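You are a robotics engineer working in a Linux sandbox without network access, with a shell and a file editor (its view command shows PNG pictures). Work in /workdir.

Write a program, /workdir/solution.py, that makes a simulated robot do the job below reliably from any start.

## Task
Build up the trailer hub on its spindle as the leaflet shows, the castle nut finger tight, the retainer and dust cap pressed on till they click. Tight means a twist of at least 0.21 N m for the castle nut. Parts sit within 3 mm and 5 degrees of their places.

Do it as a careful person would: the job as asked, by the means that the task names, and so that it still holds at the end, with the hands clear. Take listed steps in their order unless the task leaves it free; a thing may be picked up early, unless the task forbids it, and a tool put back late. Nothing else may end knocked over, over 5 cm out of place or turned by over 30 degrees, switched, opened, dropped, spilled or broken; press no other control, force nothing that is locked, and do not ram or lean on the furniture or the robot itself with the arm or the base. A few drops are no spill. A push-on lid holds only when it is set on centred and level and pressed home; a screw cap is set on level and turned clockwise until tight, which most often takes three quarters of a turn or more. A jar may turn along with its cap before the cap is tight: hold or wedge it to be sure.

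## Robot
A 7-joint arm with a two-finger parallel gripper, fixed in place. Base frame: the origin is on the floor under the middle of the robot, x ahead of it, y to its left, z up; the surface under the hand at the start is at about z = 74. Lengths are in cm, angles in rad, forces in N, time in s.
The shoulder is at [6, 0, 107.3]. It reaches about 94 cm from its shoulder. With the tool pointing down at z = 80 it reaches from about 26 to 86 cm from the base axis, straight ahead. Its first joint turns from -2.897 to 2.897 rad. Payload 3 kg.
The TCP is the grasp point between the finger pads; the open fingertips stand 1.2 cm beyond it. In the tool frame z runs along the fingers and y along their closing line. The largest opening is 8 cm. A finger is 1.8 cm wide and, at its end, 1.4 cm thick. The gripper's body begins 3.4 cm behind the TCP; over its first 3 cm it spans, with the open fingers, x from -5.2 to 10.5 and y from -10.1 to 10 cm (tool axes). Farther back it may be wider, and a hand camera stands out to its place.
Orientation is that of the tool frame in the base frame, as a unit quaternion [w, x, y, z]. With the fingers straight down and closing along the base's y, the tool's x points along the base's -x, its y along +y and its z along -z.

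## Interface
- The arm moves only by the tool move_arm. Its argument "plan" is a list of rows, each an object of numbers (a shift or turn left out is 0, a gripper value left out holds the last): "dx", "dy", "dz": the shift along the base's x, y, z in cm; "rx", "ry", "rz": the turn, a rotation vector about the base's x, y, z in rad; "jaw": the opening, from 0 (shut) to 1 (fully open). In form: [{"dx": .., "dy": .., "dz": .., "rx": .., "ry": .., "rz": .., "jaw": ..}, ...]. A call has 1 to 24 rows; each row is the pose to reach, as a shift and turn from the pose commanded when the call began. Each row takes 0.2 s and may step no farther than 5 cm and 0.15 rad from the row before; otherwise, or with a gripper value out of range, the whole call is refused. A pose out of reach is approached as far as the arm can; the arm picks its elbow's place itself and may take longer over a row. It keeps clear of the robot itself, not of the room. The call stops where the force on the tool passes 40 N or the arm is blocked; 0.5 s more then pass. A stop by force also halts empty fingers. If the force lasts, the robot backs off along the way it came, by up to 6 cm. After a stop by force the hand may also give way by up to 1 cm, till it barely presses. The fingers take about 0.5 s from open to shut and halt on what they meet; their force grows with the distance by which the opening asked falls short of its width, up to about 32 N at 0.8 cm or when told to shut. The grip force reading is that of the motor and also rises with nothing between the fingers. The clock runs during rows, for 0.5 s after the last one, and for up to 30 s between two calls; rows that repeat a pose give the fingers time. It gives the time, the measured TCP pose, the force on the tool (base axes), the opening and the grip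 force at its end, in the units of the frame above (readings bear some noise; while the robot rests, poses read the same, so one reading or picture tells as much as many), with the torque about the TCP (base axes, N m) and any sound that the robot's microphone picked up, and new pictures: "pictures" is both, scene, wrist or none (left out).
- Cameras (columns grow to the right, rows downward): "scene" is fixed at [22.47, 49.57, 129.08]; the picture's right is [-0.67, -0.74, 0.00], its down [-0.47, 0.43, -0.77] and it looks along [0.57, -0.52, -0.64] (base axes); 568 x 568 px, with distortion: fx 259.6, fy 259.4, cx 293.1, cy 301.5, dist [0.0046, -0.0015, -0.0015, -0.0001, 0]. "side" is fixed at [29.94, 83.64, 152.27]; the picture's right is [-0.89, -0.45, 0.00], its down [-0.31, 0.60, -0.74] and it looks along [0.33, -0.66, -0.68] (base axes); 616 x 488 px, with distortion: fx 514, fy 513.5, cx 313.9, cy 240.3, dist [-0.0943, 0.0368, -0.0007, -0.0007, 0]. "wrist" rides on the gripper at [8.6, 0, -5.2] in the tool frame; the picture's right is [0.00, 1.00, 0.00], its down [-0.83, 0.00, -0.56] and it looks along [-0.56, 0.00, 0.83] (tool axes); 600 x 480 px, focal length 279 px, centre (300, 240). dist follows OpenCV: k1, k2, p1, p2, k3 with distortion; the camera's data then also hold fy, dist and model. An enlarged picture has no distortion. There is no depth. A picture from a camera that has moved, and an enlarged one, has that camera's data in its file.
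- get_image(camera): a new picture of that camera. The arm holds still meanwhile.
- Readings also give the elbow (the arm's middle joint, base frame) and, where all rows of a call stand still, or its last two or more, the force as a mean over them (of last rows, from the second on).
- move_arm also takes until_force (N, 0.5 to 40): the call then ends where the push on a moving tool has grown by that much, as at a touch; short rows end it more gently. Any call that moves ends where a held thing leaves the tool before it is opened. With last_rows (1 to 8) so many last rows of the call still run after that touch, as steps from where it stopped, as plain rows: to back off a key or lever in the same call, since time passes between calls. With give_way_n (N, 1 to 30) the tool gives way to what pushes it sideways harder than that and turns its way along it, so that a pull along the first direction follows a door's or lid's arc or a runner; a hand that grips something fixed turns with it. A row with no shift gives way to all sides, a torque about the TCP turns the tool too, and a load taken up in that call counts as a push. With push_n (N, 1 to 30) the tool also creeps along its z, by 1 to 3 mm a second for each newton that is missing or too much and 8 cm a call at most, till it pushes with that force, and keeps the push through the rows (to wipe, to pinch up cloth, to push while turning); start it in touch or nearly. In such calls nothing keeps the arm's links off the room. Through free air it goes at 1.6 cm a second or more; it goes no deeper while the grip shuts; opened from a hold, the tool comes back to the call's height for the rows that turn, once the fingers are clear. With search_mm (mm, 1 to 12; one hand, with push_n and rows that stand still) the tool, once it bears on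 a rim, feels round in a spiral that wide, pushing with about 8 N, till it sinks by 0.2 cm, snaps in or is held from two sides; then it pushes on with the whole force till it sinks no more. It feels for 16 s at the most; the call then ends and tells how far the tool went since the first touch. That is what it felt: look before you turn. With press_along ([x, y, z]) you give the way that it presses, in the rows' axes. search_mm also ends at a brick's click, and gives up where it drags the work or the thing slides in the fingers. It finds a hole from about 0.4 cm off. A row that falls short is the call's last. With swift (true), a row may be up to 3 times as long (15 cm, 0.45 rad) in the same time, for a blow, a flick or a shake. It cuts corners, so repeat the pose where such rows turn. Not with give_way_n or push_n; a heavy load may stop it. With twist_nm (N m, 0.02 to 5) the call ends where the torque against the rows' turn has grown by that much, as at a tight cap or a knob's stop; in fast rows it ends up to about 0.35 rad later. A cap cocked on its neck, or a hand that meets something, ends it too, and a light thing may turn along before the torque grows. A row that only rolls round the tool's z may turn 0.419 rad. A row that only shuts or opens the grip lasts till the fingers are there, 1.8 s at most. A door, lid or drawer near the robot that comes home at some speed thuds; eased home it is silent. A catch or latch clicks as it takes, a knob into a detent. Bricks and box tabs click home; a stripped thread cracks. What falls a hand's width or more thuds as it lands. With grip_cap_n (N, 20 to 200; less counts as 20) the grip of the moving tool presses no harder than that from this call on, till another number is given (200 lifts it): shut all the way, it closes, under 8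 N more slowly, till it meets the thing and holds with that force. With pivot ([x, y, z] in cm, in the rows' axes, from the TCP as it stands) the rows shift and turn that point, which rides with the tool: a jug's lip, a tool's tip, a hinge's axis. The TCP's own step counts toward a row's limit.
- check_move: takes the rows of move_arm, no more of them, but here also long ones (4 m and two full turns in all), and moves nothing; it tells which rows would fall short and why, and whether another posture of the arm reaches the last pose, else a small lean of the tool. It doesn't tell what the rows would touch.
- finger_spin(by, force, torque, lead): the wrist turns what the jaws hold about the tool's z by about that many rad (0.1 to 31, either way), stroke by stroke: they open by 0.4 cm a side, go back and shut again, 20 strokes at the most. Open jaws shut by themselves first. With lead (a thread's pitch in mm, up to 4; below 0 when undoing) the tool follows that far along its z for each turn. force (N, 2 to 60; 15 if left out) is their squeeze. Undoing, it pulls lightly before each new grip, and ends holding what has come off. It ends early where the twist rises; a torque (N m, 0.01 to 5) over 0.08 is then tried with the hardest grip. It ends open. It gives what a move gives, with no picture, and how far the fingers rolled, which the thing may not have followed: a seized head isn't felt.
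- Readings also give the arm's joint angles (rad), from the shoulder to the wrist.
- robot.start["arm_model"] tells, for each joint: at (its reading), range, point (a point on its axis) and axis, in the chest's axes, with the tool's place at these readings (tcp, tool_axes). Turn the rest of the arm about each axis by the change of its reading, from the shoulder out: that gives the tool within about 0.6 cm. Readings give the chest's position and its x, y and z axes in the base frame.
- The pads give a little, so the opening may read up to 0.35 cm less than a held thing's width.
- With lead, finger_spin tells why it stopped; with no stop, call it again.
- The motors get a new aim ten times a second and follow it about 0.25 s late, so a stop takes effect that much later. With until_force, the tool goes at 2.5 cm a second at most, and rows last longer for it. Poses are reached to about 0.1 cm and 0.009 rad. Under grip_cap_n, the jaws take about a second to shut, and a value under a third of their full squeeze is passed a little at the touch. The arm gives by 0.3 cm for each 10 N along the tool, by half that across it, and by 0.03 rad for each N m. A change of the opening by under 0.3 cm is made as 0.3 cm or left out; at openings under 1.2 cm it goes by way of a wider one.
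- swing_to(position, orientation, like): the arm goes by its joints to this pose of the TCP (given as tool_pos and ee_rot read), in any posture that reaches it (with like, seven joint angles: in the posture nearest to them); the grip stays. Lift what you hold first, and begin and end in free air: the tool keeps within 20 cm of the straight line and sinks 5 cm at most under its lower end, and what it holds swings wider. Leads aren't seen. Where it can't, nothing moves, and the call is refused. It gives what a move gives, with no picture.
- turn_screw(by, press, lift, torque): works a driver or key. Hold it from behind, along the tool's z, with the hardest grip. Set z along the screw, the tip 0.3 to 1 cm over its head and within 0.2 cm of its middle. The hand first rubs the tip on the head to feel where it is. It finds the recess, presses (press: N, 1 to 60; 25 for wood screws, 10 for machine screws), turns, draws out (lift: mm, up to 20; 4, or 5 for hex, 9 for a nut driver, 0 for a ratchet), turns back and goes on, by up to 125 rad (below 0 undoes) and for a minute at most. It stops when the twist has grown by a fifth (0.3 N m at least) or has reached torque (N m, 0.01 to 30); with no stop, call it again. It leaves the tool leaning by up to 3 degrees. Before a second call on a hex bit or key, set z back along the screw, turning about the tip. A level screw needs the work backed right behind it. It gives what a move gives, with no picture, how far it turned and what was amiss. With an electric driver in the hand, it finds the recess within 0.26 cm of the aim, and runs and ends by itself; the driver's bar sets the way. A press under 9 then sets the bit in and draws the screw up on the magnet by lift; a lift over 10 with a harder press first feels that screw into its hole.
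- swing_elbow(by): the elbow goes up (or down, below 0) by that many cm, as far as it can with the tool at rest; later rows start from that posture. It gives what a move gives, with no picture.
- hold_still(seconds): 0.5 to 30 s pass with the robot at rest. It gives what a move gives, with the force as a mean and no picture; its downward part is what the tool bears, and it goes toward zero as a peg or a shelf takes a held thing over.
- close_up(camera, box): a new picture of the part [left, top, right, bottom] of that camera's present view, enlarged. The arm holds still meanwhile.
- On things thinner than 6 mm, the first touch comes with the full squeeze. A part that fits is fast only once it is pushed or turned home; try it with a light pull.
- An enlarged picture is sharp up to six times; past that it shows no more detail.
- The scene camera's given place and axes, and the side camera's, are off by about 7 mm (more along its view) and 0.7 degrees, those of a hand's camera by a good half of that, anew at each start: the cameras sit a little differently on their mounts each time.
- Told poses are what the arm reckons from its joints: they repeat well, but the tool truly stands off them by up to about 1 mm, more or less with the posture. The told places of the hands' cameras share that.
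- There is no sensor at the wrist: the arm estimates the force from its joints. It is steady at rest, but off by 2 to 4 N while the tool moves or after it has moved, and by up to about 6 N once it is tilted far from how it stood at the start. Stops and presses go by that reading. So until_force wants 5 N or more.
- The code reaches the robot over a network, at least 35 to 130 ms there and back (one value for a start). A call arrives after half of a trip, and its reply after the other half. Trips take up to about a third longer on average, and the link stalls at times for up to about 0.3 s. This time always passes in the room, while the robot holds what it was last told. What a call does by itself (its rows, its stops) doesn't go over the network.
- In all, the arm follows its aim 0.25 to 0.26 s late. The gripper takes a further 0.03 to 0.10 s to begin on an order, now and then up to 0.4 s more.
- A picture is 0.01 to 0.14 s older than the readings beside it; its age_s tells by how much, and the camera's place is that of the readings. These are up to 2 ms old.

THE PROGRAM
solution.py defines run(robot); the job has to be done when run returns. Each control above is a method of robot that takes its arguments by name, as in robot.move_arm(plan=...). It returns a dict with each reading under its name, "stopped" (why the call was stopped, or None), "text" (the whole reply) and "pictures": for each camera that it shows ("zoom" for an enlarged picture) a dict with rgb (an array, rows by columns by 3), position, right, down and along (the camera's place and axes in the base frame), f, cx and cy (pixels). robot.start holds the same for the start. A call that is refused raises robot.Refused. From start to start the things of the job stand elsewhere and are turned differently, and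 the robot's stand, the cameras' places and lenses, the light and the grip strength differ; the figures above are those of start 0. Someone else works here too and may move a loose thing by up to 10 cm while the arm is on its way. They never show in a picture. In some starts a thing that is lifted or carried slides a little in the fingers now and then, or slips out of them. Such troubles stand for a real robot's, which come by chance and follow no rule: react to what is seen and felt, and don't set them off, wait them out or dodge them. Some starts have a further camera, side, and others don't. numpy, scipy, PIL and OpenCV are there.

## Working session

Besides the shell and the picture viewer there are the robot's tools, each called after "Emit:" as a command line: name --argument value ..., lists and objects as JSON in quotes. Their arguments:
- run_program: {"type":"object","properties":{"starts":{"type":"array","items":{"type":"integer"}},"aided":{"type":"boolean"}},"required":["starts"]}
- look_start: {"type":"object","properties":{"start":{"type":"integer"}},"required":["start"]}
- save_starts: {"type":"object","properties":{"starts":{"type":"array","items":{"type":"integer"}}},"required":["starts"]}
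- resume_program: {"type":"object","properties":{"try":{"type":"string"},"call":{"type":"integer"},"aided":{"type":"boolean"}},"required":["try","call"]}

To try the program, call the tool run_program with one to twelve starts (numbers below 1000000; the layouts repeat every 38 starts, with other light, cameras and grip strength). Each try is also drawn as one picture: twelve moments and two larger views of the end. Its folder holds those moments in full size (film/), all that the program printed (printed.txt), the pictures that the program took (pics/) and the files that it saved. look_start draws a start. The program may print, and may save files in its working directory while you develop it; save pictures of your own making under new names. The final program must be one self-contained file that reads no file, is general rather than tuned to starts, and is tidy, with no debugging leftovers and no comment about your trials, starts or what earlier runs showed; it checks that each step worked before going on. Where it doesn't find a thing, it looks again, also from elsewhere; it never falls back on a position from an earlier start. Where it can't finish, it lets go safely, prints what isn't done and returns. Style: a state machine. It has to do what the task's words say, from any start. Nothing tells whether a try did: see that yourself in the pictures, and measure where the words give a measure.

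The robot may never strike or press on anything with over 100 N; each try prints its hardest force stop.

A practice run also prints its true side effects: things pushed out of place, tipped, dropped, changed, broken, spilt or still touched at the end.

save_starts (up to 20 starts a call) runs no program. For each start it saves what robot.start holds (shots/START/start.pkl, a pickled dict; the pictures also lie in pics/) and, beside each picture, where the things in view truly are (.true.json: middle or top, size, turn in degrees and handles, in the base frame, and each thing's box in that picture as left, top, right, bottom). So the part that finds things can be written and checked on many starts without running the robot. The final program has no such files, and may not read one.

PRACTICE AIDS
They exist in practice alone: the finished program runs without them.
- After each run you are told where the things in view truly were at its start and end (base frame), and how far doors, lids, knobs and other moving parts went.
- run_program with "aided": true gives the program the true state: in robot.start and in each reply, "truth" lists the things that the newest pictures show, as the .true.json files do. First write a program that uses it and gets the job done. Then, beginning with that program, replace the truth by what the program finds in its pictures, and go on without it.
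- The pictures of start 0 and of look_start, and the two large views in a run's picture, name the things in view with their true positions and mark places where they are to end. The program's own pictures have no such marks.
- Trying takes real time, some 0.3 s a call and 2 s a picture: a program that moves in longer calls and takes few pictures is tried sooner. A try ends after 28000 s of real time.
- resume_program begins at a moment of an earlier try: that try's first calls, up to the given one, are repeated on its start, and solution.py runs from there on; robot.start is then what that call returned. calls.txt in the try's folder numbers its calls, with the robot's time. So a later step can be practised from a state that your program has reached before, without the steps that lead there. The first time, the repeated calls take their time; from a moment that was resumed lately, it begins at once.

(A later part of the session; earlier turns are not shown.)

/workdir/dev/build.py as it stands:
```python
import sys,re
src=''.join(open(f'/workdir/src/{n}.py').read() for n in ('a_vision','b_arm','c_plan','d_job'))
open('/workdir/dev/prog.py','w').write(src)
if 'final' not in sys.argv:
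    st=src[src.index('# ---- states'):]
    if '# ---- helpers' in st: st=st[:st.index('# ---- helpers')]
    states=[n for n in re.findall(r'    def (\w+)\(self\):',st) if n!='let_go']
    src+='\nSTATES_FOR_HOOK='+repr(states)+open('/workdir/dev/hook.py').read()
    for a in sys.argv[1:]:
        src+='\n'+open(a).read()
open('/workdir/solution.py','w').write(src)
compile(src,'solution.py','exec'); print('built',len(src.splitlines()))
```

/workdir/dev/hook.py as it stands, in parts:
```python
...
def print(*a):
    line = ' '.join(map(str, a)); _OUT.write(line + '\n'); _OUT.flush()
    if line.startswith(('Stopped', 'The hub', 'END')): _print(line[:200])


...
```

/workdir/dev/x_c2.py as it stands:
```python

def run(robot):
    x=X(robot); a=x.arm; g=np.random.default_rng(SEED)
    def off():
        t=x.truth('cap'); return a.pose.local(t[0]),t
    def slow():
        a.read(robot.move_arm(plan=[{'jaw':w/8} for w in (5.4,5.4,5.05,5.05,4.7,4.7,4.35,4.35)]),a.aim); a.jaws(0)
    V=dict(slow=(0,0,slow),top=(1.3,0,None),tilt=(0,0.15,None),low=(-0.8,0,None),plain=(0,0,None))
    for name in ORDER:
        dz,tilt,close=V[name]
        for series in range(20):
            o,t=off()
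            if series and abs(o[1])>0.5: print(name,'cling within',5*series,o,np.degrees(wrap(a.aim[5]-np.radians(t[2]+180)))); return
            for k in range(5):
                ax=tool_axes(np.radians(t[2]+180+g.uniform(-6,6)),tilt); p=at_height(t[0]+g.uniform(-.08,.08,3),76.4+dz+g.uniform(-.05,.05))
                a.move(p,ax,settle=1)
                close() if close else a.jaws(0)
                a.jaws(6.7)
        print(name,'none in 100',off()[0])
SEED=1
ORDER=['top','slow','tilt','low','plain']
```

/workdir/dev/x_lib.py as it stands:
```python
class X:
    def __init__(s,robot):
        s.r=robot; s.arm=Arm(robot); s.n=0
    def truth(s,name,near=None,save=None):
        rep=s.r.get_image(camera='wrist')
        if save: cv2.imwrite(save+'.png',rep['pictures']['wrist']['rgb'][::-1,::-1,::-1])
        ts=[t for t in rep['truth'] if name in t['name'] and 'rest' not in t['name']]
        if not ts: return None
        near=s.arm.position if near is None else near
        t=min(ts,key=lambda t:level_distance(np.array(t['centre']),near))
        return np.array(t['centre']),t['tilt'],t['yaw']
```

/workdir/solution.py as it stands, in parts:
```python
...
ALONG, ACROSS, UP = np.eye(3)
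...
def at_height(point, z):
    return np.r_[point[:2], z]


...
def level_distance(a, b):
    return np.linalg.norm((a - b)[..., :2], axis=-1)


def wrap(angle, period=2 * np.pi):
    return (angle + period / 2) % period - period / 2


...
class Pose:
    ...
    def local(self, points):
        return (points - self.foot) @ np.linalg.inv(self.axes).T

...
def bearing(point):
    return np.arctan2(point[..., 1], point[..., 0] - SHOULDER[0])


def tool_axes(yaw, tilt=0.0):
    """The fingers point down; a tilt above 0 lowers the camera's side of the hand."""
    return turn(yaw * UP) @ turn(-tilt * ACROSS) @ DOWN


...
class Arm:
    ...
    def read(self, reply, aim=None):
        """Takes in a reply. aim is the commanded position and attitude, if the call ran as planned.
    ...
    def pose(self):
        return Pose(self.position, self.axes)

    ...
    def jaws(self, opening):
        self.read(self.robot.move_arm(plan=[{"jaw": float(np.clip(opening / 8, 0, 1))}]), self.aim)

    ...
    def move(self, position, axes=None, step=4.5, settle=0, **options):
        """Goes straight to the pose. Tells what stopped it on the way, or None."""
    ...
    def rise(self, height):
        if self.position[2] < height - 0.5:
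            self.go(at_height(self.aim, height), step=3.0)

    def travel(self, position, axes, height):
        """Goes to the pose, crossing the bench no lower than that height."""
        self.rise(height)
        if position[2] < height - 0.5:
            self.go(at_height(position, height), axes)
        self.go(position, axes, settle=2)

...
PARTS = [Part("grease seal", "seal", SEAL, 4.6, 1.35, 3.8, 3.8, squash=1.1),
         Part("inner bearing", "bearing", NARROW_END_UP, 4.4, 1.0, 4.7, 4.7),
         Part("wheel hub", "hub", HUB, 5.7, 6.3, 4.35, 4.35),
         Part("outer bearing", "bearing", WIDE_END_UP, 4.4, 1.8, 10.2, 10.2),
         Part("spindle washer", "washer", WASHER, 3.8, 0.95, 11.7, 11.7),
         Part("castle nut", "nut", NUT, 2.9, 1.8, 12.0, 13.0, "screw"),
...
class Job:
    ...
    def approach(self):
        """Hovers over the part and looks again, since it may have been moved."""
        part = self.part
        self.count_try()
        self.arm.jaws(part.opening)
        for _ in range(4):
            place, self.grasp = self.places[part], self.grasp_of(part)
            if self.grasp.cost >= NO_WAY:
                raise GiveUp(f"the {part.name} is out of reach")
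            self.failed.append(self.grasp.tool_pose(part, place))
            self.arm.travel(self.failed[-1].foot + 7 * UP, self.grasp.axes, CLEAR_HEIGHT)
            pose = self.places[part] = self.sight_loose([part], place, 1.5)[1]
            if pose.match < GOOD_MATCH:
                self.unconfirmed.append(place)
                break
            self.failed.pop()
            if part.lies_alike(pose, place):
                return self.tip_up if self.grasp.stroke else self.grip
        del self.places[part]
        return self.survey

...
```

Emit:
resume_program --try "061_start41" --call 100 --aided true

```text
start 41: the program ran to its end; ended at 555 s after 385 calls; force stops 0; side effects: hub cap is still touched; picture: runs/067_start41/film.png
truly, at the start (base frame, cm): grease seal middle [26.3, 52.5, 74.4], turned 145.0 degrees; taper bearing middle [45.5, 38.4, 74.7], turned -41.0 degrees; wheel hub middle [42.9, 67.7, 78.0], turned 139.0 degrees; taper bearing middle [61.6, 29.0, 74.8], turned 113.0 degrees; spindle washer middle [78.9, 23.4, 75.7], turned 103.0 degrees; castle nut middle [80.2, 47.1, 74.9], turned -51.0 degrees; nut retainer middle [53.2, 33.1, 74.5], turned -17.0 degrees; dust cap middle [70.0, 35.1, 75.6], turned -154.0 degrees
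truly, at the end (base frame, cm): grease seal middle [58.7, 44.5, 78.3], turned 150.0 degrees; taper bearing middle [58.7, 44.5, 79.5], turned -45.0 degrees; wheel hub middle [42.9, 67.7, 78.0], turned 139.0 degrees; taper bearing middle [61.6, 29.0, 74.8], turned 113.0 degrees; spindle washer middle [78.9, 23.4, 75.7], turned 103.0 degrees; castle nut middle [80.2, 47.1, 74.9], turned -51.0 degrees; nut retainer middle [53.2, 33.1, 74.5], turned -17.0 degrees; dust cap middle [70.0, 35.2, 75.8], turned -155.0 degrees; washer rest middle [78.9, 23.4, 74.8], turned 13.0 degrees; leaflet middle [82.2, 67.3, 87.3], turned -44.0 degrees
top none in 100 [-0.02493098  0.04977521  2.07988001]
slow cling within 15 [-0.00589999 -0.97151757  0.62858476] 2.2066698937863465
```

```bash
cd /workdir && sed -i "s/^SEED=1/SEED=2/; s/^ORDER=.*/ORDER=['top','top','mid','mid2','tilt']/; s/top=(1.3,0,None)/top=(1.2,0,None),mid=(0.9,0,None),mid2=(0.6,0,None)/" dev/x_c2.py && python dev/build.py final && cat dev/x_lib.py dev/x_c2.py >> solution.py
```

```text
built 1448
```

Emit:
resume_program --try "061_start41" --call 100 --aided true

```text
start 41: the program ran to its end; ended at 307 s after 161 calls; force stops 0; side effects: hub cap is still touched; picture: runs/068_start41/film.png
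truly, at the start (base frame, cm): grease seal middle [26.3, 52.5, 74.4], turned 145.0 degrees; taper bearing middle [45.5, 38.4, 74.7], turned -41.0 degrees; wheel hub middle [42.9, 67.7, 78.0], turned 139.0 degrees; taper bearing middle [61.6, 29.0, 74.8], turned 113.0 degrees; spindle washer middle [78.9, 23.4, 75.7], turned 103.0 degrees; castle nut middle [80.2, 47.1, 74.9], turned -51.0 degrees; nut retainer middle [53.2, 33.1, 74.5], turned -17.0 degrees; dust cap middle [70.0, 35.1, 75.6], turned -154.0 degrees
truly, at the end (base frame, cm): grease seal middle [58.7, 44.5, 78.3], turned 150.0 degrees; taper bearing middle [58.7, 44.5, 79.5], turned -45.0 degrees; wheel hub middle [42.9, 67.7, 78.0], turned 139.0 degrees; taper bearing middle [61.6, 29.0, 74.8], turned 113.0 degrees; spindle washer middle [78.9, 23.4, 75.7], turned 103.0 degrees; castle nut middle [80.2, 47.1, 74.9], turned -51.0 degrees; nut retainer middle [53.2, 33.1, 74.5], turned -17.0 degrees; dust cap middle [70.1, 35.2, 75.6], turned -157.0 degrees; washer rest middle [78.9, 23.4, 74.8], turned 13.0 degrees; leaflet middle [82.2, 67.3, 87.3], turned -44.0 degrees
top cling within 50 [-0.20543214 -0.95543083  1.94932029] 8.24710604777257
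```

```bash
cd /workdir && sed -i "s/^SEED=2/SEED=3/; s/^ORDER=.*/ORDER=['tilt','tilt','tilt2','tilt2']/; s/tilt=(0,0.15,None)/tilt=(0,0.2,None),tilt2=(0,0.08,None)/" dev/x_c2.py && python dev/build.py final && cat dev/x_lib.py dev/x_c2.py >> solution.py
```

```text
built 1448
```

Emit:
resume_program --try "061_start41" --call 100 --aided true

```text
start 41: the program ran to its end; ended at 857 s after 675 calls; force stops 0; side effects: hub cap is still touched; picture: runs/069_start41/film.png
truly, at the start (base frame, cm): grease seal middle [26.3, 52.5, 74.4], turned 145.0 degrees; taper bearing middle [45.5, 38.4, 74.7], turned -41.0 degrees; wheel hub middle [42.9, 67.7, 78.0], turned 139.0 degrees; taper bearing middle [61.6, 29.0, 74.8], turned 113.0 degrees; spindle washer middle [78.9, 23.4, 75.7], turned 103.0 degrees; castle nut middle [80.2, 47.1, 74.9], turned -51.0 degrees; nut retainer middle [53.2, 33.1, 74.5], turned -17.0 degrees; dust cap middle [70.0, 35.1, 75.6], turned -154.0 degrees
truly, at the end (base frame, cm): grease seal middle [58.7, 44.5, 78.3], turned 150.0 degrees; taper bearing middle [58.7, 44.5, 79.5], turned -45.0 degrees; wheel hub middle [42.9, 67.7, 78.0], turned 139.0 degrees; taper bearing middle [61.6, 29.0, 74.8], turned 113.0 degrees; spindle washer middle [78.9, 23.4, 75.7], turned 103.0 degrees; castle nut middle [80.2, 47.1, 74.9], turned -51.0 degrees; nut retainer middle [53.2, 33.1, 74.5], turned -17.0 degrees; dust cap middle [69.0, 37.3, 75.9], turned -173.0 degrees; washer rest middle [78.9, 23.4, 74.8], turned 13.0 degrees; leaflet middle [82.2, 67.3, 87.3], turned -44.0 degrees
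tilt none in 100 [0.14204637 0.09932053 0.77746914]
tilt none in 100 [0.08577695 0.06929759 0.87082728]
tilt2 cling within 10 [-0.04133423  1.04424428  0.541429  ] 3.7355588055714644
```

```bash
cd /workdir && cat > dev/x_c3.py <<'EOF'

def run(robot):
    x=X(robot); a=x.arm; g=np.random.default_rng(SEED)
    for k,name,near,tilt,spread,N in ORDER:
        part=PARTS[k]; near=np.array([*near,75.])
        a.jaws(part.opening); a.travel(at_height(near,84+4*(k==2)),tool_axes(bearing(near)),93)
        def off():
            t=x.truth(name,a.position); return a.pose.local(t[0]),t
        for series in range(N//5):
            o,t=off()
            if series and abs(o[1])>0.5: print(part.name,'cling within',5*series,o,t); return
            per={2:np.pi/2,5:np.pi/3}.get(k)
            base=bearing(near)+(wrap(np.radians(t[2]+OFF.get(k,0))-bearing(near),per) if per else 0)
            if k==4: base=np.radians(13)
            for _ in range(5):
                ax=tool_axes(base+np.radians(g.uniform(-spread,spread)),tilt); p=at_height(t[0]+g.uniform(-.08,.08,3),max(75.0+0.2*(tilt!=0),74+1.6*(k==4)+part.grip)+g.uniform(-.05,.05))
                a.move(at_height(p,a.position[2]),ax) if a.position[2]>p[2]+1 else None
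                a.move(p,ax,settle=1,step=2)
                a.jaws(part.width-part.squash if part.squash else 0); w=a.opening
                a.jaws(part.opening)
        print(part.name,'none in',N,off()[0],w)
        a.rise(93)
SEED=1; OFF={}
ORDER=[(6,'retainer',(53.2,33.1),0,12,120),(3,'bearing',(61.6,29.0),0,12,120),(1,'bearing',(45.5,38.4),0,12,120),(4,'washer',(78.9,23.4),0,12,80),(2,'hub',(42.9,67.7),0.33,2,40),(0,'seal',(26.3,52.5),0,12,60)]
EOF
python dev/build.py final && cat dev/x_lib.py dev/x_c3.py >> solution.py; grep -n "approach\|survey" runs/061_start41/dev.txt | head -3
```

```text
built 1448
11:[16] t=28.4 survey grease seal p [58.8  44.55 88.16] op 7.99
23:[27] t=32.0 approach grease seal p [ 41.84  27.54 110.04] op 7.99
32:[41] t=55.9 survey grease seal p [48.8  46.99 93.06] op 6.88
```

Emit:
resume_program --try "061_start41" --call 27 --aided true

```text
start 41: the program crashed; ended at 490 s after 443 calls; force stops 0; side effects: none; picture: runs/070_start41/film.png
truly, at the start (base frame, cm): grease seal middle [26.3, 52.5, 74.4], turned 145.0 degrees; taper bearing middle [45.5, 38.4, 74.7], turned -41.0 degrees; wheel hub middle [42.9, 67.7, 78.0], turned 139.0 degrees; taper bearing middle [61.6, 29.0, 74.8], turned 113.0 degrees; spindle washer middle [78.9, 23.4, 75.7], turned 103.0 degrees; castle nut middle [80.2, 47.1, 74.9], turned -51.0 degrees; nut retainer middle [53.2, 33.1, 74.5], turned -17.0 degrees; dust cap middle [70.0, 35.1, 75.6], turned -154.0 degrees
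truly, at the end (base frame, cm): 
nut retainer none in 120 [-0.04638371 -0.01692338  0.81010009] 3.11
Traceback (most recent call last):
  File "solution.py", line 1469, in run
    o,t=off()
        ~~~^^
  File "solution.py", line 1467, in off
    t=x.truth(name,a.position); return a.pose.local(t[0]),t
                                                    ~^^^
TypeError: 'NoneType' object is not subscriptable
```

```bash
cd /workdir && python - <<'EOF'
p='dev/x_c3.py'; s=open(p).read()
s=s.replace("""            t=x.truth(name,a.position); return a.pose.local(t[0]),t
""","""            for _ in range(4):
                t=x.truth(name,a.position)
                if t and level_distance(t[0],a.position)<3: return a.pose.local(t[0]),t
                a.move(a.position+3*UP)
""").replace("ORDER=[(6,'retainer',(53.2,33.1),0,12,120),","ORDER=[")
open(p,'w').write(s)
EOF
python dev/build.py final && cat dev/x_lib.py dev/x_c3.py >> solution.py
```

```text
built 1448
```

Emit:
resume_program --try "061_start41" --call 27 --aided true

```text
start 41: the program crashed; ended at 63 s after 28 calls; force stops 0; side effects: none; picture: runs/071_start41/film.png
truly, at the start (base frame, cm): grease seal middle [26.3, 52.5, 74.4], turned 145.0 degrees; taper bearing middle [45.5, 38.4, 74.7], turned -41.0 degrees; wheel hub middle [42.9, 67.7, 78.0], turned 139.0 degrees; taper bearing middle [61.6, 29.0, 74.8], turned 113.0 degrees; spindle washer middle [78.9, 23.4, 75.7], turned 103.0 degrees; castle nut middle [80.2, 47.1, 74.9], turned -51.0 degrees; nut retainer middle [53.2, 33.1, 74.5], turned -17.0 degrees; dust cap middle [70.0, 35.1, 75.6], turned -154.0 degrees
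truly, at the end (base frame, cm): 
Traceback (most recent call last):
  File "solution.py", line 1472, in run
    o,t=off()
    ^^^
TypeError: cannot unpack non-iterable NoneType object
```

```bash
cd /workdir && ls runs/071_start41/pics | tail -8; python - <<'EOF'
import cv2,glob,numpy as np
f=sorted(glob.glob('/workdir/runs/071_start41/pics/*wrist.png'))[-5:]
cv2.imwrite('/tmp/m1.png',cv2.resize(np.hstack([cv2.imread(x)[::-1,::-1] for x in (f[0],f[1],f[-1])]),None,fx=.6,fy=.6))
EOF
```

```text
059_wrist.json
059_wrist.png
061_wrist.json
061_wrist.png
063_wrist.json
063_wrist.png
065_wrist.json
065_wrist.png
```

View /tmp/m1.png

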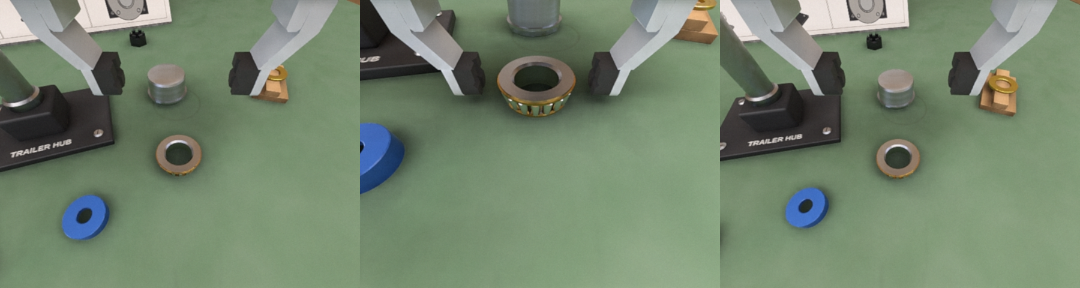

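```bash
cd /workdir && ls && wc -l src/*.py && cat dev/build.py && ls runs | tail -20
```

```text
dev
fallback_v2.py
pics
runs
shots
solution.py
src
src_v1
src_v2
start0
  474 src/a_vision.py
  162 src/b_arm.py
  242 src/c_plan.py
  570 src/d_job.py
 1448 total
import sys,re
src=''.join(open(f'/workdir/src/{n}.py').read() for n in ('a_vision','b_arm','c_plan','d_job'))
open('/workdir/dev/prog.py','w').write(src)
if 'final' not in sys.argv:
    st=src[src.index('# ---- states'):]
    if '# ---- helpers' in st: st=st[:st.index('# ---- helpers')]
    states=[n for n in re.findall(r'    def (\w+)\(self\):',st) if n!='let_go']
    src+='\nSTATES_FOR_HOOK='+repr(states)+open('/workdir/dev/hook.py').read()
    for a in sys.argv[1:]:
        src+='\n'+open(a).read()
open('/workdir/solution.py','w').write(src)
compile(src,'solution.py','exec'); print('built',len(src.splitlines()))
057_start43
058_start43
059_start43
060_start40
061_start41
061_start54
061_start55
061_start56
061_start57
061_start76
062_start41
063_start41
064_start41
065_start41
066_start41
067_start41
068_start41
069_start41
070_start41
071_start41
```

```bash
cd /workdir && cat src/d_job.py
```

```text
# ---------------------------------------------------------------- the job

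SPINDLE_TOP = BENCH + SPINDLE.height
HUB_RIM = BENCH + WHEEL_HUB.seat + HUB.height
CLEAR_HEIGHT = SPINDLE_TOP + 6.0         # with the TCP this high the hand passes over everything
SURVEY_HEIGHT = BENCH + 36.0
HOME = (-24, 0)                          # viewpoints lie so far ahead of and to the left of the spindle
VIEWPOINTS = [HOME, (-2, 0), (-12, 22), (-12, -22), (-36, 18), (-36, -18)]
NUT_TORQUE, NUT_PITCH = 0.35, 1.5
TRIES_PER_PART = 20


class GiveUp(Exception):
    """The job can't be finished."""


def best_sighting(sightings):
    """The (part, pose) that the picture confirms best."""
    return max(sightings, key=lambda sighting: sighting[1].match)


class Job:
    """The state machine. Each state is a method that does one step, checks it and names the next state."""

    def __init__(self, robot):
        self.robot, self.arm = robot, Arm(robot)
        self.eye = Eye(self.arm)
        self.spindle = self.leaflet = self.chart = self.posture = None
        self.todo = list(PARTS)
        self.wanted = self.part = PARTS[0]     # the part that is due, and the one that is dealt with now
        self.places = {}                 # where the loose parts lie
        self.unconfirmed = []            # places where a part seemed to lie, but didn't show from close by
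        self.tries = dict.fromkeys(PARTS, 0)
        self.failed = []                 # poses of the tool that came to nothing
        self.grasp = None
        self.held = None                 # the part's pose in the tool frame
        self.secured = False             # the part has been screwed tight or pressed home

    def run(self):
        state = self.find_spindle
        try:
            while state:
                try:
                    state = state()
                except (Interrupted, self.robot.Refused):
                    self.count_try()
                    state = self.recover
        except GiveUp as reason:
            self.stop(reason)

    # ---- what is known about the bench

    @property
    def fitted(self):
        return [part for part in PARTS if part not in self.todo]

    @property
    def missing(self):
        return [part for part in self.todo if part not in self.places]

    @property
    def holding(self):
        return bool(self.held) and not self.arm.lost_hold and self.arm.opening > self.part.width / 2

    @property
    def hub(self):
        """The hub's pose, loose or fitted, or None."""
        return self.seat_of(WHEEL_HUB) if WHEEL_HUB in self.fitted else self.places.get(WHEEL_HUB)

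    @property
    def floor(self):
        """The lowest that the TCP can go over the spindle."""
        return HUB_RIM + TIP + 0.1 if WHEEL_HUB in self.fitted else SPINDLE_TOP - 3.0

    @property
    def carrying_height(self):
        return max(CLEAR_HEIGHT - 1, SPINDLE_TOP + 3.0 + self.held.foot[2])

    def work_axes(self, roll=0.0):
        return tool_axes(bearing(self.spindle.foot) + roll)

    def seat_of(self, part):
        return Pose(self.spindle.foot + part.seat * UP)

    def hiders(self):
        """What stands on the plate and may hide an edge."""
        return [(SPINDLE.inside, self.spindle)] + [(part.shape.inside, self.seat_of(part)) for part in self.fitted]

    def supports(self, part, point):
        """The heights of what the part may lie on near that point."""
        heights = [BENCH, BENCH + REST_HEIGHT] if part.shape is WASHER else [BENCH]
        if level_distance(point, self.spindle.foot) < 9:
            heights.append(BENCH + PLATE_HEIGHT)
        if part is not WHEEL_HUB and self.hub and level_distance(point, self.hub.foot) < 7:
            heights.append(self.hub.foot[2] + FLANGE_HEIGHT)
        return heights

    def surroundings(self, without=(), fitted=()):
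        """What is in the hand's way, without some loose parts, and with some more parts on the spindle."""
        middle = self.spindle.foot[:2]
        columns = [(*middle, 1.25, SPINDLE_TOP - 1.5), (*middle, 0.95, SPINDLE_TOP), (*middle, 3.5, BENCH + 3.8)]
        columns += [(*corner[:2], 1.6, BENCH + 0.8)
                    for corner in self.spindle.place(box_points((-3.6, 3.6), (-5.6, 5.6), (0, 0), 3.6))]
        for part in PARTS:
            if part in self.fitted or part in fitted:
                columns += part.columns(self.seat_of(part))
            if part in self.places and part not in without:
                columns += part.columns(self.places[part])
        return Surroundings(columns, self.leaflet, self.failed)

    def grasp_of(self, part, without=(), fitted=()):
        """The cheapest way to get at the loose part."""
        place, surroundings = self.places[part], self.surroundings((part, *without), fitted)
        options = [plan_tipping(part.shape, place, surroundings)] if place.lying else []
        if not (place.lying and part is WHEEL_HUB):
            options.append(plan_grasp(part, place, surroundings))
        return min(options, key=lambda grasp: grasp.cost)

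    # ---- looking

    def sight_spindle(self, reach):
        """A view of the spindle, its pose there, and the points of it that show, with their pixels."""
        view = self.eye.close(SPINDLE, self.spindle, reach + 0.5)
        shifts = lattice(*[(way, reach, reach / 8) for way in np.eye(3)])
        pose = locate(view, SPINDLE, [self.spindle], shifts, freedom(0.5, 0.5, 0.5, 0.015, 0.015, 0.03), blur=2.5)
        points = view.visible(SPINDLE, pose)[0]
        return view, pose, points, view.project(pose.place(points))

    def sight_leaflet(self, chart):
        """The leaflet's foot is where the bench's green ends behind the spindle."""
        strips = self.spindle.place(lattice((ACROSS, 14, 1.0))[:, None] + np.outer(np.arange(8, 34, 0.25), ALONG))
        green = cv2.blur(chart.view.sample(chart.colours["green"], strips), (5, 1)) > 0.5
        ends = 8 + 0.25 * (green * np.arange(green.shape[1])).max(1)
        return Pose(self.spindle.place(np.percentile(ends, 60) * ALONG), self.spindle.axes)

    def fit_near(self, view, part, poses, reach):
        """The loose part's pose, within that level distance of one of these poses, which are alike in tilt."""
        slack = 0.05 * (np.sin(poses[0].tilt) > 0.01)
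        ways = freedom(0.3, 0.3, 0.08 + 2 * slack, slack, slack, 0.1 if part.shape.period else slack)
        return locate(view, part.shape, poses, level_grid(reach, 0.1), ways, self.hiders(), blur=2.5, starts=2)

    def fit_resting(self, view, part, point, reach, tilts):
        """The loose part's pose, if it shows near that point and rests at one of these tilts."""
        shape, sight, fits = part.shape, view.camera()[0] - point, []
        for support, tilt in product(self.supports(part, point), tilts):
            middle = point + sight * (support + shape.depth(tilt) - point[2]) / sight[2]
            fits.append(self.fit_near(view, part, poses_at_tilt(shape, middle, tilt), reach))
        pose = best_of(fits)
        if on_rest(part, pose):
            pose.axes = turn(rail_yaw(view, pose) * UP)
        return pose

    def sight_loose(self, parts, guess, reach, fallen=True):
        """Which of these parts lies near the guess, and how: (part, pose). It may have fallen over."""
        shape = parts[0].shape
        view, point = self.eye.close(shape, guess, reach + (3.5 if shape is WASHER else 1.0)), guess.middle(shape)
        upright = best_sighting([(part, self.fit_resting(view, part, point, reach, [0.0])) for part in parts])
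        if upright[1].match > SURE_MATCH or not fallen:
            return upright
        tilted = best_sighting([(part, self.fit_resting(view, part, point, reach + 0.5, part.shape.tilts))
                                for part in parts])
        return tilted if tilted[1].match > upright[1].match + 0.1 else upright

    def update_places(self, chart):
        """Checks the places of the loose parts against a wide picture, and looks closer at what is new."""
        ahead, aside, _ = np.moveaxis(self.leaflet.local(chart.grid), -1, 0)
        allowed = ((ahead < 0) | (np.abs(aside) > 30)) & (level_distance(chart.grid, self.spindle.foot) > 3.5)
        candidates = {look: chart.places(look, allowed) for look in LOOKS if look in [p.look for p in self.todo]}
        seen = {part for part in self.todo if part in self.places
                and any(level_distance(foot, self.places[part].foot) < 1.2 for _, foot in candidates[part.look])}
        for fallen, look in product((False, True), candidates):
            for score, foot in candidates[look]:
                unseen = [part for part in self.todo if part.look == look and part not in seen]
                if not unseen or (fallen or score < 0.5) and all(part in self.places for part in unseen):
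                    break
                if any(level_distance(foot, self.places[part].foot) < part.shape.radius + 1 for part in seen):
                    continue
                guess = Pose(foot + UP * (REST_HEIGHT if look == "washer" else 0))
                part, pose = self.sight_loose(unseen, guess, 2.0 if look == "hub" else 1.2, fallen)
                if pose.match > GOOD_MATCH + 0.07 * sum(part.lies_alike(pose, other) for other in self.unconfirmed):
                    self.places[part] = pose
                    seen.add(part)

    def sight_held(self):
        """Measures how the part sits in the fingers. Tells whether it shows there."""
        part, hand = self.part, self.arm.pose
        squash = np.diag([1, min((self.arm.opening + 0.06) / part.width, 1) if part.squash else 1, 1])
        along, across, out = hand.axes.T
        guess = Pose(hand.place(self.held.foot * [1, 0, 1]), hand.axes @ squash @ self.held.axes)
        view = self.eye.close(part.shape, guess, 1.0)
        poses = [guess.moved(part.shape, np.r_[0.9 * out, swing * across]) for swing in span(0.48, 0.08)]
        shifts = lattice((along, 0.9, 0.07), (across, 0.1, 0.1), (out, 1.5, 0.07))
        ways = freedom(0.2, 0.05, 0.1, 0.02, 0.03, 0.05 * bool(part.shape.period), hand.axes)
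        pose = locate(view, part.shape, poses, shifts, ways, self.hiders(), starts=6)
        if pose.match > GOOD_MATCH:
            self.held = Pose(hand.local(pose.foot), np.linalg.inv(hand.axes @ squash) @ pose.axes)
        return pose.match > GOOD_MATCH

    def fit_seated(self, part):
        """The part's pose if it is level on the spindle, at or a little over its seat."""
        shape, seat = part.shape, self.seat_of(part)
        shifts = lattice((ALONG, 0.1, 0.05), (ACROSS, 0.1, 0.05), (UP, 1.1, 0.08)) + 0.8 * UP
        ways = freedom(0.03, 0.03, 0.2, 0.02, 0.02, 0.05 * bool(shape.period))
        poses = poses_at_tilt(shape, seat.middle(shape), 0.0)
        return locate(self.eye.close(shape, seat, 1.0), shape, poses, shifts, ways, self.hiders())

    def fit_hanging(self, part):
        """The part's pose if it hangs anywhere on the spindle, level or not."""
        shape, seat = part.shape, self.seat_of(part)
        lifts = np.arange(1.0, max(SPINDLE.height - part.seat, 0.5) + 1.5, 2.0)
        view = self.eye.close(shape, Pose(seat.foot + lifts.mean() * UP), 1.5 + 0.6 * lifts.mean())
        poses = [pose for lift, tilt in product(lifts, (0.0, 0.2, 0.4, 0.6))
                 for pose in poses_at_tilt(shape, seat.middle(shape) + lift * UP, tilt)]
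        shifts = lattice((ALONG, 1.0, 0.125), (ACROSS, 1.0, 0.125), (UP, 1.0, 0.2))
        return locate(view, shape, poses, shifts, freedom(0.2, 0.2, 0.2, 0.07, 0.07, 0.1), self.hiders(), 3.0, starts=6)

    def sight_fitted(self, part):
        """The part's pose on the spindle, or None. What isn't plain to see has to show from two sides."""
        doubtful = []
        for roll in (0.0, 1.3, -1.3):
            self.arm.travel(at_height(self.spindle.foot, CLEAR_HEIGHT + 1), self.work_axes(roll), CLEAR_HEIGHT)
            seated = self.fit_seated(part)
            if seated.match > SURE_MATCH:
                return seated
            hanging = self.fit_hanging(part)
            pose = hanging if hanging.match > seated.match + 0.1 else seated
            if pose.match > GOOD_MATCH:
                if any(part.lies_alike(pose, other) for other in doubtful):
                    return pose
                doubtful.append(pose)
        return None

    # ---- states

    def find_spindle(self):
        for angle in (None, 0.4, -0.1, 0.9, -0.6, 1.4):
            if angle is not None:
                self.arm.travel(at_height(SHOULDER + 33 * heading(angle), SURVEY_HEIGHT), tool_axes(angle), SURVEY_HEIGHT)
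            for _, foot in BenchMap(self.eye.wide()).places("spindle"):
                view = self.eye.close(SPINDLE_AND_PLATE, Pose(foot), 4.0)
                poses = [Pose(foot, turn(yaw * UP)) for yaw in bearing(foot) + span(np.pi / 2, 0.05)]
                pose = locate(view, SPINDLE_AND_PLATE, poses, level_grid(3.5, 0.2), freedom(1, 1, 0.4, 0.007, 0.007, 0.1),
                              blur=2.5, reaches=(6, 4, 4))
                if pose.match > FAINT_MATCH:
                    self.spindle = Pose(at_height(pose.foot, BENCH), turn(pose.yaw * UP))
                    return self.calibrate
        raise GiveUp("the spindle wasn't found")

    def calibrate(self):
        """Looks at the spindle from several sides, to learn its place and the camera's."""
        facing, sightings = bearing(self.spindle.foot), []
        for back, above, roll in ((16, 17, 0), (0, 12, -1.5), (0, 8, 2.6), (0, 2, 1.5), (0, 2, -1.2), (0, 1, 0)):
            position = at_height(self.spindle.foot - back * heading(facing), SPINDLE_TOP + above)
            with suppress(Interrupted):
                self.arm.travel(position, tool_axes(facing + roll), position[2])
                sighting = self.sight_spindle(1.0 if len(sightings) < 3 else 0.4)
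                if sighting[1].match > FAINT_MATCH:
                    sightings.append(sighting)
                    self.spindle = self.eye.calibrate(sightings)
        if len(sightings) < 4:
            raise Interrupted("the spindle couldn't be measured")
        return self.survey

    def survey(self):
        """Looks over the bench, from further places as long as a part is missing."""
        for viewpoint in VIEWPOINTS:
            self.go_to_viewpoint(viewpoint)
            chart = BenchMap(self.eye.wide())
            if viewpoint == HOME:
                self.chart, self.leaflet = chart, self.leaflet or self.sight_leaflet(chart)
            self.update_places(chart)
            if not self.missing:
                return self.choose
        return self.hunt

    def hunt(self):
        """Looks for a missing part where its colours don't give it away: on the spindle, the plate and the hub."""
        part = self.part = self.missing[0]
        self.count_try()
        if self.sight_fitted(part):
            return self.inspect
        centres = [self.spindle.foot] + ([self.hub.foot + FLANGE_HEIGHT * UP] if self.hub else [])
        for centre, roll in product(centres, (0.0, 2.6)):
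            self.arm.travel(at_height(centre, CLEAR_HEIGHT + 6), tool_axes(bearing(centre) + roll), CLEAR_HEIGHT)
            spots = [centre + radius * heading(angle) for radius in ((5, 9) if centre is centres[0] else (5,))
                     for angle in np.linspace(0, 2 * np.pi, radius + 4, endpoint=False)]
            pose = best_of(self.sight_loose([part], Pose(spot), 1.8)[1] for spot in spots)
            if pose.match > GOOD_MATCH:
                self.places[part] = pose
                break
        if self.todo[0] not in self.places:
            raise GiveUp(f"the {self.todo[0].name} wasn't found")
        return self.choose

    def choose(self):
        """Picks the next part. Before it come a part that the hub would shut in, and one that is in the way."""
        def shut_in(part):
            return self.grasp_of(part, movable, [WHEEL_HUB]).cost > self.grasp_of(part, movable).cost + 2

        def room_left_by(part):
            alone = Surroundings(part.columns(self.places[part]), self.leaflet, [])
            return alone.room(hand.foot[None], hand.axes[None], self.wanted.opening)

        movable = [part for part in self.todo if part in self.places and self.tries[part] < 4]
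        self.wanted = WHEEL_HUB if self.hub and self.hub.lying else self.todo[0]
        if self.wanted is WHEEL_HUB and not self.hub.lying:
            self.wanted = next((part for part in movable if part is not WHEEL_HUB and shut_in(part)), WHEEL_HUB)
        self.part, free = self.wanted, self.grasp_of(self.wanted, movable)
        if free.cost < min(self.grasp_of(self.wanted).cost - 4, NO_WAY):
            hand = free.tool_pose(self.wanted, self.places[self.wanted])
            self.part = min((part for part in movable if part is not self.wanted), key=room_left_by)
        return self.approach

    def approach(self):
        """Hovers over the part and looks again, since it may have been moved."""
        part = self.part
        self.count_try()
        self.arm.jaws(part.opening)
        for _ in range(4):
            place, self.grasp = self.places[part], self.grasp_of(part)
            if self.grasp.cost >= NO_WAY:
                raise GiveUp(f"the {part.name} is out of reach")
            self.failed.append(self.grasp.tool_pose(part, place))
            self.arm.travel(self.failed[-1].foot + 7 * UP, self.grasp.axes, CLEAR_HEIGHT)
            pose = self.places[part] = self.sight_loose([part], place, 1.5)[1]
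            if pose.match < GOOD_MATCH:
                self.unconfirmed.append(place)
                break
            self.failed.pop()
            if part.lies_alike(pose, place):
                return self.tip_up if self.grasp.stroke else self.grip
        del self.places[part]
        return self.survey

    def tip_up(self):
        """Pushes a part that lies on its side back on to its foot."""
        arm, start = self.arm, self.grasp.tool_pose(self.part, self.places.pop(self.part))
        self.failed.append(start)
        arm.jaws(0)
        arm.go(start.foot, start.axes, step=0.5, until_force=8)
        arm.follow([np.r_[start.foot + shift, arm.aim[3:]] for shift in self.grasp.stroke], until_force=25)
        arm.rise(CLEAR_HEIGHT)
        self.let_go()
        return self.survey

    def grip(self):
        """Measures the part once more from close by, and takes it."""
        part, place = self.part, self.places.pop(self.part)
        self.failed.append(self.grasp.tool_pose(part, place))
        self.arm.go(self.failed[-1].foot + 1.5 * UP, self.grasp.axes, step=0.5, until_force=8)
        place = self.fit_near(self.eye.close(part.shape, place, 1.3), part, [place], 0.6)
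        if place.match < GOOD_MATCH:
            raise Interrupted("the part isn't there")
        self.close_on(place)
        self.failed.pop()
        self.arm.go(self.arm.position + 2 * UP, step=1.0)
        return self.carry if part is self.todo[0] and self.grasp.direct else self.set_down

    def set_down(self):
        """Stands the part on a free spot as upright as the hand can, to grip it from straight above."""
        arm = self.arm
        surroundings = self.surroundings(fitted=[WHEEL_HUB])
        if self.wanted in self.places:
            surroundings.columns.append((*self.places[self.wanted].foot[:2], 11.0, BENCH - 5))   # keeps the way to it free
        pose = plan_set_down(self.part, self.held, arm.pose, self.chart, surroundings)
        if not pose:
            raise GiveUp(f"there is no room to put down the {self.part.name}")
        self.failed.append(pose)
        arm.travel(pose.foot + 3 * UP, pose.axes, self.carrying_height)
        self.failed.pop()
        arm.feel_down(pose.foot - 0.7 * UP, pose.axes)
        axis = arm.axes @ self.held.axis
        if axis[2] < 0.3 and self.part.shape is not WIDE_END_UP:
            # It would fall back from its edge. Dragged over its rim, it swings on in the fingers.
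            arm.move(arm.position - 1.8 * unit(axis * [1, 1, 0]), axes_of(arm.aim[3:] * [0.8, 0.8, 1]), step=0.1,
                     push_n=18, press_along=[0, 0, -1])
        self.let_go()
        arm.go(arm.position - 3 * arm.axes[:, 2], step=1.0)
        return self.survey

    def carry(self):
        """Brings the part over the spindle and measures how it sits in the fingers."""
        for roll, lift in ((0.0, 0), (1.2, 0), (-1.0, 6)):
            height = self.carrying_height + lift
            self.arm.travel(at_height(self.spindle.foot, height), self.work_axes(roll), height)
            if abs(self.arm.joints[2] - self.posture[2]) > 1.0:
                self.go_to_viewpoint(HOME)
                self.arm.travel(at_height(self.spindle.foot, height), self.work_axes(roll), height + 5)
            if not self.holding:
                break
            if self.sight_held():
                return self.put_on if self.held.axis[2] < -np.cos(0.35) else self.set_down
        return self.recover

    def put_on(self):
        """Lowers the part over the spindle as far as the hand can follow, or till it bears.
        A ring that catches on an edge tips in the fingers: it is levelled and tried nearer to that edge."""
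        arm, part, middle = self.arm, self.part, self.spindle.foot
        top = max([SPINDLE_TOP] + [self.seat_of(other).foot[2] + other.shape.height for other in self.fitted])
        arm.go(*self.tool_pose_for(at_height(middle, top + 0.8)), step=1.0, settle=1)
        for force in (6, 7, 8, 10, 12, 15):
            position, axes = self.tool_pose_for(at_height(middle, BENCH + part.touch))
            arm.feel_down(at_height(position, max(position[2] - 0.5, self.floor)), axes, force)
            if not self.holding:
                return self.recover
            if arm.position[2] < max(position[2], self.floor) + 0.25:
                return {"slip": self.release, "screw": self.screw, "press": self.press}[part.fitting]
            if not self.sight_held():
                break
            foot, lean = arm.pose.place(self.held.foot), (arm.axes @ self.held.axis) * [1, 1, 0]
            middle = foot - 0.03 * unit(lean) * (0.03 < np.linalg.norm(lean) < 0.2)
            arm.go(*self.tool_pose_for(middle + 0.8 * UP), step=0.5, settle=1)
        self.count_try()
        return self.carry

    def release(self):
        self.let_go()
        return self.inspect

    def screw(self):
        for _ in range(4):
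            stopped = self.arm.spin(1, NUT_TORQUE, NUT_PITCH)
            if stopped:
                self.secured = "torque asked" in stopped
                break
        self.let_go()
        return self.inspect

    def press(self):
        """Presses the held part on, harder and harder till it clicks."""
        for force in (10, 20, 30, 30):
            if not self.arm.heard_click:
                self.arm.push(force)
        self.secured = self.arm.heard_click
        self.arm.push(1)
        return self.release

    def press_top(self):
        """Presses the part home with the shut fingertips, which can press harder than a grip."""
        top = self.seat_of(self.part).place((self.part.shape.height + TIP) * UP)
        self.arm.jaws(0)
        self.arm.travel(top + 1.5 * UP, self.work_axes(), CLEAR_HEIGHT)
        self.arm.feel_down(top - 1.5 * UP, force=38, step=0.15)
        self.secured = True
        self.arm.rise(CLEAR_HEIGHT)
        self.let_go()
        return self.inspect

    def inspect(self):
        """Checks that the part is in its place."""
        part = self.part
        pose = self.sight_fitted(part)
        if "pop" in self.arm.sounds:
            self.secured, self.arm.sounds = False, ""
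            if not pose and part is DUST_CAP:    # it may have taken the retainer with it
                self.part = NUT_RETAINER
                self.todo.insert(0, NUT_RETAINER)
                return self.inspect
        if not pose:
            return self.survey
        gap, level = pose.foot[2] - self.seat_of(part).foot[2], pose.tilt < 0.07
        sunk = pose.middle(part.shape)[2] + part.shape.depth(np.pi - pose.tilt) < self.floor - TIP + 0.3
        if part is self.todo[0]:
            if level and gap < 0.22 and (self.secured or part.fitting == "slip") or sunk:
                self.places.pop(part, None)
                self.todo.remove(part)   # a ring that has sunk out of the fingers' reach is seated by the next part
                return self.survey if self.todo else self.finish
            if level and gap < 0.7 and part.fitting == "press" and not self.secured:
                return self.press_top
        self.count_try()
        self.grasp = plan_grasp(part, pose, self.surroundings(), self.floor)
        self.places[part] = pose
        return self.take_off

    def take_off(self):
        """Takes back the part that sits wrongly on the spindle."""
        arm, part, place = self.arm, self.part, self.places.pop(self.part)
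        if self.grasp.cost >= NO_WAY:
            raise GiveUp(f"the {part.name} sits wrongly and can't be gripped")
        self.failed.append(self.grasp.tool_pose(part, place))
        arm.jaws(part.opening)
        arm.travel(self.failed[-1].foot + 3 * UP, self.grasp.axes, CLEAR_HEIGHT)
        self.close_on(place)
        self.failed.pop()
        if part.fitting == "screw" and place.foot[2] < SPINDLE_TOP - 0.2:
            for _ in range(4):
                arm.spin(-1, 3 * NUT_TORQUE, NUT_PITCH)
                if arm.opening < part.width + 0.5:
                    break
            arm.jaws(0)
        arm.go(arm.position + 2 * UP, step=0.5)
        return self.carry if part is self.todo[0] and self.grasp.direct else self.set_down

    def recover(self):
        """After a mishap: puts down what is still held, or else looks where the part has got to."""
        if self.holding:
            return self.set_down
        self.let_go()
        self.arm.rise(CLEAR_HEIGHT)
        if not self.leaflet:
            return self.find_spindle
        return self.inspect if level_distance(self.arm.position, self.spindle.foot) < 6 else self.survey

    def finish(self):
        self.arm.move(at_height(self.arm.position, SURVEY_HEIGHT))
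        print("The hub is built up.")

    # ---- helpers of the states

    def count_try(self):
        self.tries[self.part] += 1
        if self.tries[self.part] > TRIES_PER_PART:
            raise GiveUp(f"the {self.part.name} couldn't be fitted")

    def close_on(self, place):
        """Lowers the open fingers round the part and shuts them on it."""
        part, arm, goal = self.part, self.arm, self.grasp.tool_pose(self.part, place)
        arm.go(goal.foot + 1.5 * UP, goal.axes, step=1.0)
        if arm.feel_down(goal.foot, goal.axes) > 0.5:
            raise Interrupted("the fingers met something")
        arm.jaws(part.width - part.squash if part.squash else 0)
        if abs(arm.opening - part.width + part.squash) > 0.6:
            raise Interrupted("the fingers missed the part")
        self.held = pose_about(part.shape, arm.pose.local(place.middle(part.shape)) * [1, 0, 1], arm.axes.T @ place.axes)
        arm.sounds, arm.lost_hold, self.secured = "", False, False

    def tool_pose_for(self, foot):
        """The tool's position and axes with the held part level and its foot at that point."""
        axes = turn(-lean_of(self.work_axes() @ self.held.axis)) @ self.work_axes()
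        return foot - axes @ self.held.foot, axes

    def let_go(self):
        """Opens the fingers. A pad that clings to the part drags the hand aside, and is twisted off."""
        arm, hand = self.arm, self.arm.pose
        if self.holding:
            arm.jaws(self.part.width + 1.0)
            for roll in (0.3, -0.3, 0.6):
                if level_distance(arm.position, hand.foot) > 0.25:
                    arm.move(hand.foot, turn(roll * UP) @ hand.axes)
        arm.jaws(self.part.width + 2.3)
        self.held = None

    def go_to_viewpoint(self, viewpoint):
        """The tool truly stands a little off its told pose, differently in each posture of the arm.
        So at home the arm goes back to the posture that it had after the calibration."""
        out = (self.spindle.place(np.r_[viewpoint, 0]) - SHOULDER) * [1, 1, 0]
        position = at_height(SHOULDER + unit(out) * np.clip(np.linalg.norm(out), 30, 72), SURVEY_HEIGHT)
        self.arm.travel(position, tool_axes(self.spindle.yaw), CLEAR_HEIGHT + 4 * self.holding)
        if self.posture is None:
            self.posture = self.arm.joints
        elif viewpoint == HOME and abs(self.arm.joints[2] - self.posture[2]) > 0.2:
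            self.arm.take_posture(self.posture)

    def stop(self, reason):
        """Puts down what is held, takes the hand away and tells what isn't done."""
        with suppress(GiveUp, Interrupted, self.robot.Refused):
            if self.holding:
                self.set_down()
        with suppress(Interrupted, self.robot.Refused):
            if self.holding:
                self.arm.feel_down(at_height(self.arm.position, BENCH))
            self.let_go()
            self.arm.rise(CLEAR_HEIGHT)
        print(f"Stopped: {reason}. Not fitted: {', '.join(part.name for part in self.todo)}.")


def run(robot):
    Job(robot).run()
```

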